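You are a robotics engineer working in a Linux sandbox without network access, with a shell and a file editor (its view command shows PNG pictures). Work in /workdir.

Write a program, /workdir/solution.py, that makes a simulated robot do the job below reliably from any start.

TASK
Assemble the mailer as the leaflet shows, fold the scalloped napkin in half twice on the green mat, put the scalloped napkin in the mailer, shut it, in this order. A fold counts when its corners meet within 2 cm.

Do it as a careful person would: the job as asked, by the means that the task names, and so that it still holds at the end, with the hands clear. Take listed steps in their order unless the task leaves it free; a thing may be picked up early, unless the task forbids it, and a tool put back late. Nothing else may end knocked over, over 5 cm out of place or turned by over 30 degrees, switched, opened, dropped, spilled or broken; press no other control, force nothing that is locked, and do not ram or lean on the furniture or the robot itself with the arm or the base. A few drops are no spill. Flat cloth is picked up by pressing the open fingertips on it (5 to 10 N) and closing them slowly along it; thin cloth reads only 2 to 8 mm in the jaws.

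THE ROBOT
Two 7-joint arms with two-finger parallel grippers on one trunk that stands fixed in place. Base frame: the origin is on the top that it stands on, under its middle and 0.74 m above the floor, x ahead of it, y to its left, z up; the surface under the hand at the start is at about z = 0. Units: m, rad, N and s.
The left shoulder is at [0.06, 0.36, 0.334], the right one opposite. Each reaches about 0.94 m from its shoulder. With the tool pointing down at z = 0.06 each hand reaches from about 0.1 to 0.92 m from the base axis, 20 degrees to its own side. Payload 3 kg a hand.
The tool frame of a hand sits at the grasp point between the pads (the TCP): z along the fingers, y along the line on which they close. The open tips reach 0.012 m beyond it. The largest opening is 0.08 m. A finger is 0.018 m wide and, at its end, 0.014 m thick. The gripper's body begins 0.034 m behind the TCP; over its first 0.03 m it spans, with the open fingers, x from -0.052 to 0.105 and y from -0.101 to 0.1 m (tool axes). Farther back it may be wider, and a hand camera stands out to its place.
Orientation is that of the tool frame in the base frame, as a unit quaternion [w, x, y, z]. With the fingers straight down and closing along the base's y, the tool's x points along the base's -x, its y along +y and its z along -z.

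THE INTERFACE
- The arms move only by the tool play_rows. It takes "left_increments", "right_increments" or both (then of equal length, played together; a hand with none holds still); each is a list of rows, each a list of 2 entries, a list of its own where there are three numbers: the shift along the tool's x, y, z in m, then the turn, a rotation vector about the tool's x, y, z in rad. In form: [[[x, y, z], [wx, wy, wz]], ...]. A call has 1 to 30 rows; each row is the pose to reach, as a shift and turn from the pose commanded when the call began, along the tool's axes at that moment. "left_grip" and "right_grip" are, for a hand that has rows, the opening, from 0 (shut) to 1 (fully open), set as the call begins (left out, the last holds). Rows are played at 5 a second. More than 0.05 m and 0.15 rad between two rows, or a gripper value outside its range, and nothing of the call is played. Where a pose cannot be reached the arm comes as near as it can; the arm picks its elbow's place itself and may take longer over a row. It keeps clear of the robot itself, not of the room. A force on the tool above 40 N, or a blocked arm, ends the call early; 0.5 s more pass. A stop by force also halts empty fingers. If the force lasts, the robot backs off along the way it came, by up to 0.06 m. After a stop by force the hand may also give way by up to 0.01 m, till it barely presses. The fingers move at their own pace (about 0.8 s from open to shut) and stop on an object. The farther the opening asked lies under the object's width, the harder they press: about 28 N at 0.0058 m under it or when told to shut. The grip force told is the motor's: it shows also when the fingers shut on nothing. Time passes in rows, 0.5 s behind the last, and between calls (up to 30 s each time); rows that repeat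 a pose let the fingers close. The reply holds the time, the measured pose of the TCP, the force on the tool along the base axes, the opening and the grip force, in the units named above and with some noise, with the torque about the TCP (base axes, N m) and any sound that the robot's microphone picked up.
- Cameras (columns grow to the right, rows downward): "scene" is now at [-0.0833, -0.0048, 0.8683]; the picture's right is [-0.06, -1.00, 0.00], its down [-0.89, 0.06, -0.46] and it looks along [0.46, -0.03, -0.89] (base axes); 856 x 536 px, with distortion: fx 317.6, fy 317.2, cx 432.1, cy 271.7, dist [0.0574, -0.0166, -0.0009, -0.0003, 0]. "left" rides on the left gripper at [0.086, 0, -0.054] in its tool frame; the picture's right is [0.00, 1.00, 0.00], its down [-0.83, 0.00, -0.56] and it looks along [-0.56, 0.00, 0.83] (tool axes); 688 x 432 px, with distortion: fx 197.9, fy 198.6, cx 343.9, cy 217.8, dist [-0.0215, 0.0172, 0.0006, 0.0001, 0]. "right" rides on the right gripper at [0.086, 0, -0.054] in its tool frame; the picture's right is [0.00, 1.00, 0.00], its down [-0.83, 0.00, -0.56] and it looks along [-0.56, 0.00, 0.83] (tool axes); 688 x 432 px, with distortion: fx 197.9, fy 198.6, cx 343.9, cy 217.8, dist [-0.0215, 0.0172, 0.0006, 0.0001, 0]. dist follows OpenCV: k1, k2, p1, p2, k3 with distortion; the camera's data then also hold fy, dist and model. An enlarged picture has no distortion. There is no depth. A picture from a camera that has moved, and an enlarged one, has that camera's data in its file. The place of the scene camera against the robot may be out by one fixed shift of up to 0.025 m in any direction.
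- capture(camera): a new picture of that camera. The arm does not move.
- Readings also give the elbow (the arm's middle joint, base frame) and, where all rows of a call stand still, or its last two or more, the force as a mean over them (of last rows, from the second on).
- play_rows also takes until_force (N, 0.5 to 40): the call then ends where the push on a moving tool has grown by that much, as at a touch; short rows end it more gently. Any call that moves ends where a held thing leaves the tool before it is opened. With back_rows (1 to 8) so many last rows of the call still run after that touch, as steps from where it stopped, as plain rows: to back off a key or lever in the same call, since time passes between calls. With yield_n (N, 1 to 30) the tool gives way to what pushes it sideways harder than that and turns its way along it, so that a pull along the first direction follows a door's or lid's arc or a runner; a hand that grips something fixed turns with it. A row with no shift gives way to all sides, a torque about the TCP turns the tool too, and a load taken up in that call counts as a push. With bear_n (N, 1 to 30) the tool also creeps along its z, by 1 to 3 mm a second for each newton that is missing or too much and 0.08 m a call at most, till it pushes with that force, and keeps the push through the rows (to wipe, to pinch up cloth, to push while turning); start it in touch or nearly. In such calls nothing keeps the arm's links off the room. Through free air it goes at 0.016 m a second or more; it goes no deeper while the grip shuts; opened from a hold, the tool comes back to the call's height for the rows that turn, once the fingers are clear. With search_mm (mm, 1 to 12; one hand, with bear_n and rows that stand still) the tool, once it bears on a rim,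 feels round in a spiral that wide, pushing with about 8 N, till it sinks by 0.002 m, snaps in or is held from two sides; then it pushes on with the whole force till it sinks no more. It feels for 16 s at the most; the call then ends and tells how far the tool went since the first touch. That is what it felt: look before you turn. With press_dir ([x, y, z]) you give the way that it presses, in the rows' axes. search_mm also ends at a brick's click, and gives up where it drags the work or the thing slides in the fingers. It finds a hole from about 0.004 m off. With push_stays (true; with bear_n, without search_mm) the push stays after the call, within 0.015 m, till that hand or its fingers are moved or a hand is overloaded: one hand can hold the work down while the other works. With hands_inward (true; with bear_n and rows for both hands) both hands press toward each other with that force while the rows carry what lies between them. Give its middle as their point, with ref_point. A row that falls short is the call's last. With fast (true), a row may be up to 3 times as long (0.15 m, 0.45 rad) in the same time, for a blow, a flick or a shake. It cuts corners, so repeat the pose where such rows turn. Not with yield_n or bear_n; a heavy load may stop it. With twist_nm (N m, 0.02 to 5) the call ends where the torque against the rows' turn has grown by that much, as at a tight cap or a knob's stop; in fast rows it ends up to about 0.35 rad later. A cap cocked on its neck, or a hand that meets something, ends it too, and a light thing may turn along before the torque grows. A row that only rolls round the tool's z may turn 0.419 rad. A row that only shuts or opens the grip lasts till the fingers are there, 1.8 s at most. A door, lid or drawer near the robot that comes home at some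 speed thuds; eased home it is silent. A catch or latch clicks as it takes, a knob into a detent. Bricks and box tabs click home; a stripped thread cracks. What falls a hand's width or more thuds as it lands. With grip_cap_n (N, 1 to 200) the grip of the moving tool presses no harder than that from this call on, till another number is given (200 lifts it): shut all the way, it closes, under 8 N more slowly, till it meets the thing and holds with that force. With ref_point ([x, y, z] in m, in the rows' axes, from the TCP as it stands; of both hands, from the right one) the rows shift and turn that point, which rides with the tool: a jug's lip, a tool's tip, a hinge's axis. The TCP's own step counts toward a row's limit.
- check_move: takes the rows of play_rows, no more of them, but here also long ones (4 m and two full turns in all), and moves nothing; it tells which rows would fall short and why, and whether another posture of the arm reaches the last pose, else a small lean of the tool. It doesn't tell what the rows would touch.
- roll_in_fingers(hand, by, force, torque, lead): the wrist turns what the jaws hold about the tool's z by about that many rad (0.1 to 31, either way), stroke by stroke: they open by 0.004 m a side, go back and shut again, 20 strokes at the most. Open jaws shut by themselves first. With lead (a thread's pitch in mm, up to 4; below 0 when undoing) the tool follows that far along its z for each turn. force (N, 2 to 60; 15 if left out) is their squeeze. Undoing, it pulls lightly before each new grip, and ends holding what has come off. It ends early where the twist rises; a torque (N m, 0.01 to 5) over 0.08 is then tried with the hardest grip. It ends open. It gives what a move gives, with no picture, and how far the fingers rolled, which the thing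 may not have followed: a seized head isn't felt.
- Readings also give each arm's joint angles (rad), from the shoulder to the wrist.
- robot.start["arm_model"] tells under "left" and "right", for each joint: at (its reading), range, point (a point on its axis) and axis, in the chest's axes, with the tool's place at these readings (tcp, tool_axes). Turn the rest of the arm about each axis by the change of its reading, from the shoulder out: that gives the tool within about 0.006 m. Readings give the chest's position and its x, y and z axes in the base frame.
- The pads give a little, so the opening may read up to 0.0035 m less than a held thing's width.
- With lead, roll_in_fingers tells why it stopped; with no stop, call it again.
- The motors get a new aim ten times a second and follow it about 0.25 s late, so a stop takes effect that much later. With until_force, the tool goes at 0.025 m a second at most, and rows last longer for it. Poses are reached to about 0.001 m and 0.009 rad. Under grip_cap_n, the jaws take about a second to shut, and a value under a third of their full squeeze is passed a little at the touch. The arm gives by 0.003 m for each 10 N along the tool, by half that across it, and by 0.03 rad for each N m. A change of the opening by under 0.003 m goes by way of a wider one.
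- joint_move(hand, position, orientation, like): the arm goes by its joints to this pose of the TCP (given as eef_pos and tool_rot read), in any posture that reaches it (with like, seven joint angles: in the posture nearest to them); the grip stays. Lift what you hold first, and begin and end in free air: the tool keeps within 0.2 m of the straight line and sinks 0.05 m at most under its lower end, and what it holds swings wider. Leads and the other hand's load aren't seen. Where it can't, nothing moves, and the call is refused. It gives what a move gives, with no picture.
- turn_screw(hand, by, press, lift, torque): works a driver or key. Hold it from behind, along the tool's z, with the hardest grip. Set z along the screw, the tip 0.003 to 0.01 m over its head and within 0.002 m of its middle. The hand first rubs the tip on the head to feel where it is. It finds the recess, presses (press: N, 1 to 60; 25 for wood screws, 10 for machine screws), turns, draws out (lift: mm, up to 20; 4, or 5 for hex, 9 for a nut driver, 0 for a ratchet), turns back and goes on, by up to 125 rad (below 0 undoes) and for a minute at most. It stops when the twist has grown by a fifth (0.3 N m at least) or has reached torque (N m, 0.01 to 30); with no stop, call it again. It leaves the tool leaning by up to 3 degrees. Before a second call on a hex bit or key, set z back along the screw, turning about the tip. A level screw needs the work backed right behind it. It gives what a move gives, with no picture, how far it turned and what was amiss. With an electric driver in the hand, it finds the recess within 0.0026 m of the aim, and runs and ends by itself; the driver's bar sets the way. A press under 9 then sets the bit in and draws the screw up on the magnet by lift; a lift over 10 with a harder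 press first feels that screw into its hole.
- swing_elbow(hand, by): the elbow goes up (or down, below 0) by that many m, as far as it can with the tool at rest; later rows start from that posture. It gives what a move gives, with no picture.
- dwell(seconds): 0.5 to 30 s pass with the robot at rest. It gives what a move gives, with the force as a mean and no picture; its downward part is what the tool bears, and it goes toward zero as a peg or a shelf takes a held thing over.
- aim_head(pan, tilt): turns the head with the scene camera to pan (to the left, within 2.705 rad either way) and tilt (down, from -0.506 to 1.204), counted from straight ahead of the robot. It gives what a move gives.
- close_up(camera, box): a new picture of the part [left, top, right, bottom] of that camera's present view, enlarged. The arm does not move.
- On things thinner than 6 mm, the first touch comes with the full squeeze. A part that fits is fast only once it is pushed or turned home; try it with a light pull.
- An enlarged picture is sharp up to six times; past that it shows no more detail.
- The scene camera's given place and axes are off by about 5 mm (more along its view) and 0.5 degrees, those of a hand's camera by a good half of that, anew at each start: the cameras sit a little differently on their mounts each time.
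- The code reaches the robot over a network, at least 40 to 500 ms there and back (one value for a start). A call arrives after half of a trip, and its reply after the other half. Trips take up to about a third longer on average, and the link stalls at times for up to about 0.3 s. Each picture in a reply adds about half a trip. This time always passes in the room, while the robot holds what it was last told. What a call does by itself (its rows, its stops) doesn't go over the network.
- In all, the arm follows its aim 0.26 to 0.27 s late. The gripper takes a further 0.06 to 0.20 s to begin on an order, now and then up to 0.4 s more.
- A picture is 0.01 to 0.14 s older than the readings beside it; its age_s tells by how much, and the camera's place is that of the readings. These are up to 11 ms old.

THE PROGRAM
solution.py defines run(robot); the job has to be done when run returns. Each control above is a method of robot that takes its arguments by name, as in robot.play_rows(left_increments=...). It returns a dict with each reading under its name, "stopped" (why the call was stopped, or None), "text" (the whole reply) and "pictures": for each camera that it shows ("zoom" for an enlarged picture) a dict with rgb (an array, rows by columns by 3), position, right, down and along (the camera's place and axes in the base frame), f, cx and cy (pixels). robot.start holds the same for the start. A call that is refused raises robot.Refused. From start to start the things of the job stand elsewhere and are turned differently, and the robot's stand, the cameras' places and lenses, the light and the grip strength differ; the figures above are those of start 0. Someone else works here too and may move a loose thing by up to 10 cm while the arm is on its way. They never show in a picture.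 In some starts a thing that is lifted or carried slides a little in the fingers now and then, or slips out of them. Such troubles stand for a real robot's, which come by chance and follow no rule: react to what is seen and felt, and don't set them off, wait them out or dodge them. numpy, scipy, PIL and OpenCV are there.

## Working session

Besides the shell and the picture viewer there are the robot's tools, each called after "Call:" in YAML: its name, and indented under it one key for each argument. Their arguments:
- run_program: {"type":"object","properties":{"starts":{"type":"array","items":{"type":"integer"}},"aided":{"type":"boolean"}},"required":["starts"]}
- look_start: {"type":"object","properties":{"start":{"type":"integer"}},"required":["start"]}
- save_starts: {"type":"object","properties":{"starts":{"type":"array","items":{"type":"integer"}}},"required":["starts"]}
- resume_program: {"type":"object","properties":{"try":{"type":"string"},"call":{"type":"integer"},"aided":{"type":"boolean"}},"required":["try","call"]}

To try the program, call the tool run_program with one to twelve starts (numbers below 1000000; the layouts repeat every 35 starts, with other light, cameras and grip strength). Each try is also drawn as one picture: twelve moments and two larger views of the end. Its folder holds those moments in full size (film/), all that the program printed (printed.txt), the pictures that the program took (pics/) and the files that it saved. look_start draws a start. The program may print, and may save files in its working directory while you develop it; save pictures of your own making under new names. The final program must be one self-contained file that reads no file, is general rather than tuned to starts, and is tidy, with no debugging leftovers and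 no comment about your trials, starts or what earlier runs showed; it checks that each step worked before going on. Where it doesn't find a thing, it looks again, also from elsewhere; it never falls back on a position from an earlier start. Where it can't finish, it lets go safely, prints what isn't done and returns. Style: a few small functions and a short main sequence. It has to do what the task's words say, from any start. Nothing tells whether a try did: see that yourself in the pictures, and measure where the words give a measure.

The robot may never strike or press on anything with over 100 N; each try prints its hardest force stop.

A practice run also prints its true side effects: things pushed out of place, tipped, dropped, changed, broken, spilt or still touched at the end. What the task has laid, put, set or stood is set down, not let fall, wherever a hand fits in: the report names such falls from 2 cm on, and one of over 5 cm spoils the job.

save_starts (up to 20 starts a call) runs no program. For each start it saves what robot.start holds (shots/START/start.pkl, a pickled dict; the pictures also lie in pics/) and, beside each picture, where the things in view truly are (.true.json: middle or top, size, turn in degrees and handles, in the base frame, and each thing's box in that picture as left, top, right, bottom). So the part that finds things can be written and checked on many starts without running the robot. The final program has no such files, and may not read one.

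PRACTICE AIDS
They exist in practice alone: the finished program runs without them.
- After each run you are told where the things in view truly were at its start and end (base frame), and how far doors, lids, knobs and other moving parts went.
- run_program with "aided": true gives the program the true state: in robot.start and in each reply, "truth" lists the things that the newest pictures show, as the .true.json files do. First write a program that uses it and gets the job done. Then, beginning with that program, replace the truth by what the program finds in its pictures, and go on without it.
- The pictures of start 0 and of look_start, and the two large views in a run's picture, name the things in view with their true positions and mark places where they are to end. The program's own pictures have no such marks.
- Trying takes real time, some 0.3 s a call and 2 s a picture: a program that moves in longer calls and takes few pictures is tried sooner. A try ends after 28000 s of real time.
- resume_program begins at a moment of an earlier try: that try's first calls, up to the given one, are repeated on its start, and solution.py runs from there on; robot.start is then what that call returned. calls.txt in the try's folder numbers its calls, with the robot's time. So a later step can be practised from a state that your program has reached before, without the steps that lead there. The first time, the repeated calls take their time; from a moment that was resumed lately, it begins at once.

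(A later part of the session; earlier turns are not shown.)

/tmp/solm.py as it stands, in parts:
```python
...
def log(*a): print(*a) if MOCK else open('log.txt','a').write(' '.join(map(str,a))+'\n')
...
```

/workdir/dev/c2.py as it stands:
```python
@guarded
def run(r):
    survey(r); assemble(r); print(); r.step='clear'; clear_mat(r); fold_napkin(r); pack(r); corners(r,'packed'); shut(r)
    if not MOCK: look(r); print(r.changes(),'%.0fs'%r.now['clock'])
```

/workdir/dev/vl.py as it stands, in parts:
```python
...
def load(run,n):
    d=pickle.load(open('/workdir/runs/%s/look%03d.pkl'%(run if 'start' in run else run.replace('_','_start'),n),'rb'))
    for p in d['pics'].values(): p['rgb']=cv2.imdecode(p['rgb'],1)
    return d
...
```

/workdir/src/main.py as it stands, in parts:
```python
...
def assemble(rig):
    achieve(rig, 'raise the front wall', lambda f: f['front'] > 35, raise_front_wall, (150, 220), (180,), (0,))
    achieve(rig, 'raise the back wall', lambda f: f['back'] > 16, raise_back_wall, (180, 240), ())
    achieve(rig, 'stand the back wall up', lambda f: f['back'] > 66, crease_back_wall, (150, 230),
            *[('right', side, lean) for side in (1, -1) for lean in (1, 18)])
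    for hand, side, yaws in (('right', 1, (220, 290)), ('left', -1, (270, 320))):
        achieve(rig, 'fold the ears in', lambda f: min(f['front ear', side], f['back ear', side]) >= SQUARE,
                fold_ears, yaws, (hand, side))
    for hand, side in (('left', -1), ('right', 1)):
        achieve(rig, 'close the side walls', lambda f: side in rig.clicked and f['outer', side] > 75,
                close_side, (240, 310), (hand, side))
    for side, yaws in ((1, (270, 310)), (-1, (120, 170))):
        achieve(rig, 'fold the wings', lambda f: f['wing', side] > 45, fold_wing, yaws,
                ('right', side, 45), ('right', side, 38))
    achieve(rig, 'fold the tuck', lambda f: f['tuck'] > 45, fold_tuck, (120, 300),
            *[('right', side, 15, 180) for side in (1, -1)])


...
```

```bash
cd /workdir && ls runs/070_start74 runs/070_start74/pics | head -30; f(){ awk -v a=$2 -v b=$3 '/^#/{n=substr($1,2)+0} n>=a&&n<=b' runs/070_start$1/log.txt | sed 's/stopped in row \([0-9]*\) (\([a-z]*\) hand): the force on the tool passed its limit at \([0-9]*\) N.*/STOP r\1 \2 \3N/; s/close_side/cs/' | cut -c1-${4:-135}; }; f 70 316 342
```

```text
runs/070_start74:
calls.txt
film
film.png
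log.txt
look001.pkl
look002.pkl
look003.pkl
look004.pkl
look005.pkl
look006.pkl
look007.pkl
look008.pkl
look009.pkl
look010.pkl
look011.pkl
look012.pkl
look013.pkl
look014.pkl
look015.pkl
look016.pkl
look017.pkl
look018.pkl
look019.pkl
look020.pkl
look021.pkl
look022.pkl
look023.pkl
look024.pkl
look025.pkl
#316 521s take_front_wall:7  L[0,0,-1] w30.2 
#317 522s take_front_wall:8  
#318 524s take_front_wall:14  M=(552,-298,2,260,0) L[0,0,0] w3.0 R[2,0,0] w30.1 
#319 525s hold_front_wall:2  L[-1,-1,5] w3.0 
#320 527s cs:19  L[0,-2,4] w3.0 R[0,0,0] w0.0 
#321 528s cs:19  L[-2,1,6] w3.0 
#322 530s cs:19  L[-1,-1,5] w3.0 R[-1,-1,0] w0.0 
#323 532s cs:20  M=(553,-296,18,260,10) 
#324 534s cs:21  M=(554,-291,17,260,9) ro=3 L[0,10,0] w3.0 R[0,-9,2] w0.0 
#325 536s cs:22  M=(553,-297,2,260,0) ro=19 rt=10 ri=9 L[-1,2,5] w3.0 
#326 541s cs:23  M=(553,-297,2,261,0) ro=46 L[1,2,4] w3.0 R[0,-3,2] w0.0 
#327 542s cs:24  rf=89 ro=84 rt=7 ri=6 L[1,1,5] w3.0 R[0,-1,1] w49.2 
#328 545s cs:25  M=(553,-296,2,261,0) rf=104 rb=104 ro=91 rt=47 ri=12 L[0,4,6] w3.0 R[-1,-4,2] w49.1 
#329 546s cs:26  M=(554,-296,2,261,0) rf=98 rb=98 rt=64 L[0,4,5] w3.0 R[-1,0,6] w50.0 
#330 548s cs:27  rf=92 rb=92 rt=93 ri=26 L[2,2,4] w3.1 R[0,-1,7] w36.2 
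#331 549s cs:29  M=(552,-298,2,261,0) rf=90 rb=90 ro=88 rt=96 ri=32 L[1,-5,3] w3.1 R[0,6,3] w37.0 
#332 551s cs:30  ri=62 L[0,-2,6] w3.1 R[-1,-1,3] w14.7 
#333 553s cs:32  M=(551,-298,2,261,0) rt=91 ri=48 L[0,-1,4] w3.0 R[0,2,4] w26.9 
#334 555s cs:29  M=(551,-299,2,260,0) rt=93 ri=66 L[0,-2,4] w3.0 R[0,4,1] w27.5 
#335 556s cs:30  M=(551,-300,2,260,0) rt=81 ri=85 L[0,-4,4] w3.0 R[-1,4,2] w16.5 
#336 558s cs:32  M=(551,-299,2,260,0) ri=77 L[0,-2,4] w3.0 R[0,3,1] w27.6 
#337 560s cs:29  M=(550,-299,2,260,0) rt=84 L[-1,-1,4] w3.0 R[0,4,-1] w27.6 
#338 561s cs:30  M=(551,-298,2,260,0) ro=90 rt=71 ri=109 L[0,1,4] w3.0 R[-1,-3,5] w8.9 
#339 563s click_home:2  L[0,2,5] w3.0 R[0,-2,3] w9.3 
#340 564s click_home:6  rt=77 ri=103 L[-1,1,4] w3.0 R[-5,-1,12] w9.4 
#341 565s click_home:6  rt=80 ri=100 L[0,0,4] w3.0 R[-4,-3,16] w9.4 heard: click, click
#342 566s cs:32  L[-2,2,7] w3.0 R[0,1,1] w27.2 
```

```bash
cd /workdir && python3 - <<'E'
import pickle,glob
for s in (70,71,72,74,78,84,96,99):
    out=[]
    for f in sorted(glob.glob('runs/070_start%d/look*.pkl'%s)):
        d=pickle.load(open(f,'rb'))
        if d['step']=='close_side' and d['where']=='achieve':
            n=d['shots'][0][2]; h='left' if d['holder'] is None or d['holder'][0]=='right' else 'right'
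            out.append('%s z%.1f'%(h[0],1000*n[h+'_eef_pos'][2]))
    print(s,out)
E
sed -n '275,280p' runs/070_start70/calls.txt | cut -c1-250
```

```text
70 ['l z87.2', 'r z88.3']
71 ['l z86.9', 'r z85.7']
72 ['l z87.5', 'r z87.3']
74 ['l z86.8', 'l z137.9', 'l z137.9']
78 ['l z85.6', 'r z87.0']
84 ['l z86.1', 'l z87.4', 'l z89.8']
96 ['l z86.8', 'r z88.0']
99 ['l z83.7', 'r z86.7']
275 456.0 s play_rows
276 457.2 s play_rows
277 463.4 s play_rows
278 466.4 s play_rows
279 468.2 s play_rows
280 470.1 s play_rows
```

```bash
cd /workdir && cat > dev/f.sh <<'E'
#!/bin/bash
# f.sh run_start from to [width]
awk -v a=$2 -v b=$3 '/^#/{n=substr($1,2)+0} n>=a&&n<=b' /workdir/runs/${1%_*}_start${1#*_}/log.txt | sed 's/stopped\( in row \)\?\([0-9]*\) (\([a-z]*\) hand): the force on the tool passed its limit at \([0-9]*\) N.*/STOP r\2 \3 \4N/; s/close_side/cs/; s/; the commanded.*//; s/ cpu [0-9.]*//' | awk 'NF>3' | cut -c1-${4:-135}
E
chmod +x dev/f.sh; for s in 90 96 72 71; do echo "## $s"; grep -E "tuck_in:(1[1-9]|2)|== shut|lower_lid:1[5-9]" runs/070_start$s/log.txt | awk 'NF>3' | cut -c1-140; done
```

```text
## 90
== shut_lid (66, 52) [-0.156  0.02   0.055] ('left', -1) [(0.37, -0.29, 280)]
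== shut_lid (66, 52) [0.02] None []
#741 1182s lower_lid:15  M=(374,-257,5,279,2) L[-2,8,0] w0.1 R[1,-8,1] w0.1 
#752 1198s tuck_in:11  L[-1,0,0] w40.0 
#753 1201s tuck_in:11  gap21
#754 1202s tuck_in:11  L[0,0,-1] w40.0 gap20
#756 1206s tuck_in:14  M=(379,-260,2,279,0) T=70 L[-6,-1,3] w40.9 R[6,0,-1] w39.6 
#757 1209s tuck_in:15  M=(380,-260,2,280,0) L=86 T=59 L[-8,-1,5] w40.9 R[8,2,-1] w39.6 
#758 1211s tuck_in:21  M=(376,-259,2,279,0) T=55 
#759 1213s tuck_in:22  L=88 T=43 L[0,-1,3] w39.8 
#760 1214s tuck_in:23  M=(377,-259,2,279,0) T=33 L[-3,2,7] w39.8 
#761 1216s tuck_in:23  M=(377,-260,2,279,0) L=91 T=10 L[-3,2,10] w39.7 
#762 1220s tuck_in:24  T=6 L[-3,0,10] w39.7 
## 96
== shut_lid (66, 52) [-0.209 -0.008  0.062] ('left', -1) [(0.31, -0.38, 270)]
== shut_lid (66, 52) [-0.002  0.025  0.063] ('left', -1) [(0.34, -0.32, 280)]
== shut_lid (66, 52) [0.025] None []
#637 995s lower_lid:15  M=(340,-187,4,279,1) L[0,6,0] w0.0 R[1,-6,2] w0.0 
#648 1009s tuck_in:11  L[0,0,0] w40.1 
#649 1012s tuck_in:11  gap19
#650 1013s tuck_in:11  L[0,1,-1] w40.1 gap19
#652 1017s tuck_in:14  M=(343,-189,2,279,0) L=76 L[-4,-1,2] w40.8 R[3,0,0] w40.0 
#653 1020s tuck_in:15  M=(344,-189,2,279,0) L=88 T=43 L[-4,-1,4] w40.4 R[5,2,-1] w39.9 
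#654 1022s tuck_in:21  M=(342,-189,2,279,0) L=86 
#655 1024s tuck_in:22  L=88 
#656 1025s tuck_in:23  M=(341,-189,2,279,0) T=36 L[0,-1,6] w39.9 
#657 1026s tuck_in:23  M=(342,-189,2,279,0) L=90 T=9 L[-4,2,10] w39.5 
#658 1031s tuck_in:24  T=6 L[-3,3,10] w39.4 
## 72
== shut_lid (66, 52) [-0.207  0.026  0.041] ('left', -1) [(0.37, -0.35, 280)]
== shut_lid (66, 52) [0.026] None []
#567 1006s lower_lid:15  M=(374,-168,2,280,0) L[-2,7,0] w0.1 R[1,-8,1] w0.0 
#578 1023s tuck_in:11  L[0,0,0] w39.9 
#579 1025s tuck_in:11  gap19
#580 1026s tuck_in:11  L[0,1,0] w39.9 gap19
#581 1029s tuck_in:12  M=(371,-168,2,280,0) L=67 L[0,-1,1] w39.9 
#582 1031s tuck_in:14  M=(374,-168,2,280,0) T=93 L[-6,0,2] w40.9 R[4,1,0] w39.8 
#583 1034s tuck_in:15  M=(375,-168,2,279,0) L=79 L[-4,-1,1] w41.3 R[5,1,0] w40.1 
#584 1036s tuck_in:21  M=(371,-168,2,279,0) 
#585 1038s tuck_in:22  M=(372,-168,2,279,0) L=86 L[0,-1,2] w39.9 
#586 1039s tuck_in:23  T=91 L[0,1,2] w39.9 
#587 1040s tuck_in:23  M=(373,-168,2,279,0) L=90 T=89 rw=89 L[-1,0,3] w39.9 
#588 1045s tuck_in:24  L[0,-1,2] w39.8 
## 71
== shut_lid (66, 52) [-0.236  0.025  0.047] ('left', -1) [(0.4, -0.35, 280)]
== shut_lid (66, 52) [0.025] None []
#555 918s lower_lid:15  L[-1,9,0] w0.1 R[1,-7,1] w0.0 
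#566 934s tuck_in:11  L[0,0,0] w39.7 
#567 937s tuck_in:11  gap20
#568 937s tuck_in:11  L[0,0,0] w39.7 gap19
#569 940s tuck_in:12  M=(399,-320,2,280,0) L=69 
#570 942s tuck_in:14  M=(404,-319,2,280,0) L=72 T=81 L[-5,-1,2] w41.0 R[6,1,-1] w39.7 
#571 945s tuck_in:15  L=78 T=83 rw=88 lw=88 L[-7,2,13] w41.5 R[6,1,-1] w39.7 
#572 947s tuck_in:14  M=(404,-318,2,280,0) L=69 T=95 L[-6,-2,2] w41.3 R[5,0,0] w39.9 
#573 950s tuck_in:15  M=(404,-317,2,279,0) L=81 L[-5,-2,1] w40.7 R[6,1,0] w40.2 
#574 952s tuck_in:21  M=(401,-318,2,279,0) T=90 
#575 954s tuck_in:22  M=(402,-318,2,279,0) L=88 
#576 955s tuck_in:23  M=(401,-317,2,279,0) L[0,1,3] w40.2 
#577 957s tuck_in:23  M=(401,-318,2,279,0) L=92 T=87 L[1,1,2] w40.2 
#578 962s tuck_in:24  L[0,-1,2] w40.0 
```

```bash
cd /workdir && echo "## 99"; dev/f.sh 070_99 503 523; echo "## 92"; dev/f.sh 070_92 228 243;  echo "## 96"; dev/f.sh 070_96 80 90; grep -E "== blank" runs/070_start96/log.txt runs/070_start103/log.txt runs/070_start90/log.txt runs/070_start76/log.txt| cut -c10-; echo "## 76"; dev/f.sh 070_76 52 66
```

```text
## 99
   look 36 pics 2 err 0.3,0.2,0.0 share 0.88 doubt 0.7 moved 1   
#509 910s take_front_wall:7  L[1,-1,-1] w13.4 R[0,1,-1] w29.8 
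#511 913s take_front_wall:14  R[0,1,0] w2.8 
#512 918s slide_box:1  M=(370,-249,2,280,0) 
   look 37 pics 3 err 0.9,0.3,0.2 share 0.88 doubt 0.7 moved 0   
== shut_lid (66, 52) [0.022] None []
#517 925s release:1  R[0,0,0] w29.7 
#518 928s release:2  right hand out of reach, approached as far as the arm can: row 3 (row 3: joint 6, 7 at its end (1 is at the should
#519 930s stand_clear:11  M=(372,-250,2,280,0) F=90 R[-1,-1,3] w29.8 STOP r right 54N
#520 932s back_off:3  M=(370,-251,2,279,0) L[0,0,0] w39.6 R[1,1,0] w40.6 
#521 934s back_off:4  right hand out of reach, approached as far as the arm can: row 4 (row 4: joint 6, 7 at its end (1 is at the shoul
   look 38 pics 3 err -0.0,0.9,0.2 share 0.95 doubt 0.6 moved 1   
== shut_lid (66, 52) [0.021] None []
## 92
#228 367s hold_front_wall:2  M=(465,-97,3,309,1) 
#229 369s fold_ear:19  M=(464,-98,3,309,1) L[0,0,-1] w0.0 
#231 373s fold_ear:19  M=(464,-97,3,309,1) L[-1,0,0] w0.0 R[0,1,1] w2.8 
#232 378s fold_ear:20  M=(465,-98,3,309,1) lf=158 L[1,1,0] w0.0 gap15
#233 381s fold_ear:21  M=(464,-98,3,309,1) R[1,-1,1] w2.8 gap15
#234 384s fold_ear:22  M=(464,-97,3,309,1) lf=91 
#237 389s fold_ear:19  M=(465,-98,3,309,1) L[0,-1,1] w6.6 STOP r5 left 40N
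#238 390s fold_ear:19  M=(464,-98,3,309,1) F=84 L[-8,7,20] w0.0 
#239 391s fold_ear:19  L[-8,8,21] w0.0 
#240 392s fold_ear:20  M=(464,-99,3,309,1) L[0,-1,1] w0.0 STOP r3 left 43N
#241 393s fold_ear:20  M=(464,-98,3,309,1) L[-12,7,18] w0.5 R[1,-1,1] w2.8 
#242 394s fold_ear:20  L[-2,0,2] w0.1 STOP r4 left 40N
#243 396s back_off:3  M=(478,-105,2,319,0) F=50 L[0,0,-1] w40.2 R[0,0,0] w39.7 
## 96
   look 11 pics 3 err -0.5,-0.5,-0.3 share 0.99 doubt 0.4 moved 1   
#85 91s carry_blank:8  L[-1,0,0] w0.1 STOP r5 left 40N
#86 93s carry_blank:8  L[0,-1,-1] w0.1 
#87 93s carry_blank:8  L[0,0,0] w0.1 
#88 95s carry_blank:8  R[0,0,0] w0.0 
start96/log.txt:== blank [-0.043  0.021  0.001  0.028] [ 0.473 -0.397] 156
start96/log.txt:== blank [-0.041  0.021  0.011  0.018] [ 0.468 -0.401] 160
start96/log.txt:== blank [-0.028  0.021  0.061  0.009] [ 0.45 -0.41] 180
start96/log.txt:== blank [-0.028  0.021  0.062  0.008] [ 0.45 -0.41] 180
start96/log.txt:== blank [-0.028  0.021  0.062  0.008] [ 0.45 -0.41] 180
start103/log.txt:== blank [-0.144  0.027  0.115  0.03 ] [ 0.34  -0.423] 255
start103/log.txt:== blank [-0.074  0.027  0.074  0.032] [ 0.365 -0.39 ] 203
start103/log.txt:== blank [-0.003  0.027  0.005  0.023] [ 0.362 -0.383] 199
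start103/log.txt:== blank [0.    0.027 0.021 0.022] [ 0.362 -0.404] 196
start103/log.txt:== blank [0.016 0.027 0.007 0.022] [ 0.362 -0.425] 193
start103/log.txt:== blank [0.022 0.027 0.007 0.019] [ 0.369 -0.429] 194
start90/log.txt:== blank [-0.152  0.021  0.005  0.022] [ 0.309 -0.42 ] 259
start90/log.txt:== blank [-0.15   0.021  0.179  0.015] [ 0.39 -0.44] 190
start90/log.txt:== blank [-0.032  0.021  0.06   0.022] [ 0.36 -0.44] 200
start76/log.txt:== blank [-0.099  0.012  0.09   0.027] [ 0.369 -0.457] 164
start76/log.txt:== blank [-0.01   0.012  0.004  0.021] [ 0.371 -0.453] 166
start76/log.txt:== blank [-0.01   0.012  0.004  0.023] [ 0.373 -0.454] 166
start76/log.txt:== blank [-0.01   0.013  0.004  0.023] [ 0.372 -0.455] 166
## 76
#52 88s hold_down:1  R[0,0,0] w80.1 
#54 92s hold_down:2  M=(369,-376,2,163,0) R[-3,2,18] w79.0 
#55 94s walk_edge_up:6  L[1,0,0] w79.3 R[-2,4,19] w79.0 
#56 96s walk_edge_up:6  R[-2,4,17] w79.0 gap18
#57 97s walk_edge_up:6  L[0,0,0] w79.3 R[-3,4,19] w79.0 gap16
#58 99s walk_edge_up:7  R[-3,3,19] w79.0 gap18
#59 100s walk_edge_up:9  R[-3,2,19] w79.0 gap20
#60 103s walk_edge_up:17  L[1,5,2] w79.6 R[-1,2,18] w79.7 gap15
#61 105s walk_edge_up:17  M=(369,-378,2,163,0) R[1,0,2] w80.1 gap13 | the left forearm leant on something, up to 22 N | stopped in row 
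#62 106s walk_edge_up:17  M=(369,-377,2,163,0) gap12 | the left forearm leant on something, up to 16 N | STOP r3 right 40N
#63 108s back_off:3  M=(369,-376,2,163,0) L[0,0,1] w39.5 R[0,0,0] w40.1 gap13 | the right forearm leant on something, up to 12 N
#64 109s back_off:4  gap13 | the right forearm leant on something, up to 15 N | stopped in row 3 (right hand): the arm was blocked
#65 110s back_off:4  gap13 | the right forearm leant on something, up to 5 N
#66 113s back_off:4  gap19
   look 8 pics 3 err -0.1,-0.3,0.2 share 0.98 doubt 0.5 moved 1   
== blank [-0.01   0.012  0.004  0.023] [ 0.373 -0.454] 166
```

```bash
cd /workdir; wc -l src/*.py dev/aid.py dev/c2.py; cat src/core.py
```

```text
  362 src/box.py
   66 src/card.py
  214 src/core.py
  202 src/main.py
  127 src/napkin.py
  394 src/plan.py
  427 src/see.py
  148 dev/aid.py
    4 dev/c2.py
 1944 total
import cv2
import numpy as np
from scipy.linalg import block_diag
from scipy.spatial.transform import Rotation

HANDS = ('left', 'right')
UP, ACROSS = np.array([0., 0., 1.]), np.array([1., 0., 0.])
TIP = 0.0124          # finger ends beyond the TCP
HALF = 0.0085         # half the width of a finger
THICK = 0.0133        # thickness of a finger end
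CARD = 0.003
GIVE = np.array([0.00015, 0.00015, 0.0003])     # how far an arm yields to a newton


class Failed(Exception):
    """A step that could not be completed."""


# ---------------------------------------------------------------- geometry

def vec(*values):
    return np.array(values, float)


def sin(degrees):
    return np.sin(np.radians(degrees))


def cos(degrees):
    return np.cos(np.radians(degrees))


def wrap(degrees):
    return (degrees + 180) % 360 - 180


def heading(v):
    return np.degrees(np.arctan2(v[1], v[0]))


def shift(x=0., y=0., z=0.):
    pose = np.eye(4)
    pose[:3, 3] = x, y, z
    return pose


def spin(axis, degrees, about=(0, 0, 0)):
    pose = np.eye(4)
    pose[:3, :3] = Rotation.from_rotvec(np.radians(degrees) * vec(*axis)).as_matrix()
    pose[:3, 3] = about - pose[:3, :3] @ about
    return pose


def flat(x, y, yaw):
    return shift(x, y) @ spin(UP, yaw)


def apply(pose, points):
    return np.asarray(points, float) @ pose[:3, :3].T + pose[:3, 3]


def tool(at, facing, lean=0., toward=0., point=(0, 0, 0), nod=0.):
    """Pose of a hand that has `point` (tool axes, from between the finger ends) at `at`.

    `facing` is the direction of its camera side; the wrist leans by `nod` that way and by `lean` to `toward`.
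    """
    turn = spin((-sin(toward), cos(toward), 0), lean) @ spin(UP, facing) @ spin((0, 1, 0), nod)
    return shift(*at) @ turn @ np.diag([1., -1, -1, 1]) @ shift(-point[0], -point[1], -point[2] - TIP)


def mirror(pose, side):
    """The same hand pose for the other side of the y axis, when `side` is -1."""
    return np.diag([side, 1, 1, 1.]) @ pose @ np.diag([1, side, 1, 1.])


def between(a, b, t):
    pose = np.eye(4)
    turn = Rotation.from_matrix(a[:3, :3].T @ b[:3, :3]).as_rotvec()
    pose[:3, :3] = a[:3, :3] @ Rotation.from_rotvec(turn * t).as_matrix()
    pose[:3, 3] = a[:3, 3] + t * (b[:3, 3] - a[:3, 3])
    return pose


def gap(a, b):
    turn = Rotation.from_matrix(a[:3, :3].T @ b[:3, :3]).magnitude()
    return np.linalg.norm(a[:3, 3] - b[:3, 3]), turn


# ---------------------------------------------------------------- moving the arms

class Rig:
    """The robot, with the pose that each hand was last told to take."""

    def __init__(self, robot):
        self.robot = robot
        self.now = robot.start
        self.aim = {hand: self.pose(hand) for hand in HANDS}
        self.arms = {hand: Arm(robot.start, hand) for hand in HANDS}
        self.overview, self.skew, self.sure = robot.start['pictures']['scene'], np.zeros((3, 6)), camera_doubt()
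        self.box, self.folds, self.seen = None, dict.fromkeys(PANELS, 0.), dict.fromkeys(PANELS, 0.)
        self.holder, self.clicked, self.packed, self.keep_off = None, set(), False, 0.

    def call(self, control, **arguments):
        try:
            reply = getattr(self.robot, control)(**arguments)
        except self.robot.Refused as refusal:
            raise Failed('%s was refused: %s' % (control, refusal))
        if 'left_eef_pos' in reply:
            self.now = reply
        return reply

    def pose(self, hand):
        w, x, y, z = self.now[hand + '_tool_rot']
        pose = shift(*self.now[hand + '_eef_pos'])
        pose[:3, :3] = Rotation.from_quat([x, y, z, w]).as_matrix()
        return pose

    def force(self, hand):
        return vec(*self.now[hand + '_ft_force'])

    def width(self, hand):
        return self.now[hand + '_gripper_width']

    def heard(self, sound):
        return any(line.startswith('heard') and sound in line for line in self.now['text'].splitlines())

    def move(self, paths, speed=0.2, rate=0.7, rest=0, grip=None, folding=(), **options):
        """Lead the hands through their lists of poses together.

        `grip` maps hands to openings, `folding` creases to the angles that the move leaves them at.
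        """
        self.folds.update(folding)
        paths = {hand: [self.aim[hand]] + list(path) for hand, path in paths.items()}
        rows = {hand: [] for hand in paths}
        for i in range(max(map(len, paths.values())) - 1):
            legs = {hand: (path[min(i, len(path) - 1)], path[min(i + 1, len(path) - 1)])
                    for hand, path in paths.items()}
            seconds = max(max(far / speed, turn / rate) for far, turn in (gap(*leg) for leg in legs.values()))
            count = max(1, int(np.ceil(5 * seconds - 0.01)))
            for hand, leg in legs.items():
                rows[hand] += [between(*leg, k / count) for k in range(1, count + 1)]
        rows = {hand: poses + poses[-1:] * rest for hand, poses in rows.items()}
        for first in range(0, max(map(len, rows.values())), 30):
            self.play({hand: poses[first:first + 30] for hand, poses in rows.items()}, grip or {}, options)
            grip = None

    def play(self, rows, grip, options, again=1):
        """Play up to 30 rows; after a jolt that has passed, the hands go on to where they were meant to."""
        arguments = dict(options)
        for hand, poses in rows.items():
            steps = [np.linalg.inv(self.aim[hand]) @ pose for pose in poses]
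            arguments[hand + '_increments'] = [
                [step[:3, 3].tolist(), Rotation.from_matrix(step[:3, :3]).as_rotvec().tolist()] for step in steps]
            if hand in grip:
                arguments[hand + '_grip'] = float(np.clip(grip[hand] / 0.08, 0, 1))
        stopped = self.call('play_rows', **arguments)['stopped']
        if not stopped:
            for hand, poses in rows.items():
                self.aim[hand] = self.pose(hand) if 'bear_n' in options else poses[-1]
                if hand + ' hand out of reach' in self.now['text']:
                    self.settle(hand)
            return
        count = len(next(iter(rows.values())))
        meant = {hand: rows.get(hand, [self.aim[hand]] * count) for hand in HANDS}
        self.aim = {hand: self.pose(hand) for hand in HANDS}
        if not again:
            raise Failed('a move was stopped: %s' % stopped)
        row = int(np.argmin([sum(np.dot(gap(self.aim[hand], meant[hand][i]), (1, 0.1)) for hand in rows)
                             for i in range(count)]))
        back = max(gap(self.aim[hand], meant[hand][row])[0] for hand in HANDS)
        steps = np.linspace(0, 1, int(back / 0.006) + 3)[1:]
        self.play({hand: [between(self.aim[hand], meant[hand][row], t) for t in steps] for hand in HANDS}, {}, {}, 0)
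        self.play({hand: poses[row:] for hand, poses in rows.items()}, grip, options, 0)

    def jog(self, hand, pose, rows, grip=None):
        """A small step in contact; tells whether it ran to its end."""
        try:
            self.play({hand: [pose] * rows}, {} if grip is None else {hand: grip}, {}, 0)
        except Failed:
            return False
        return True

    def settle(self, hand):
        """Take the aim of a hand at rest from its readings, which clears what has crept in."""
        self.aim[hand] = shift(*-GIVE * self.force(hand)) @ self.pose(hand)

    def swing_to(self, hand, goal):
        """Go by the joints to the posture `goal`, or lead the hand along that way if the robot sees none."""
        poses = self.arms[hand].forward(np.linspace(self.now[hand + '_joint angles'], goal, 8)[1:])[0]
        turn = np.roll(Rotation.from_matrix(poses[-1, :3, :3]).as_quat(), 1)
        try:
            reply = self.call('joint_move', hand=hand, position=poses[-1, :3, 3].tolist(), orientation=turn.tolist(),
                              like=goal.tolist())
        except Failed:
            return self.go(hand, *poses, speed=0.15, rate=0.6)
        self.aim[hand] = self.pose(hand)
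        if reply['stopped']:
            raise Failed('a move was stopped: %s' % reply['stopped'])

    def go(self, hand, *poses, grip=None, **options):
        self.move({hand: poses}, grip=None if grip is None else {hand: grip}, **options)

    def set_grip(self, hand, opening, rest=4):
        self.go(hand, self.aim[hand], grip=opening, rest=rest)

    def grasp(self, hand, what):
        self.set_grip(hand, 0)
        if not 0.001 < self.width(hand) < 0.008:
            raise Failed('the %s hand did not get hold of %s' % (hand, what))

    def press(self, hand, touching, newtons):
        """From just above, come down to the pose `touching` and keep a push there."""
        self.go(hand, shift(z=0.004) @ touching, speed=0.08)
        self.go(hand, shift(z=-0.0005 * newtons) @ touching, speed=0.01, rest=1)
```

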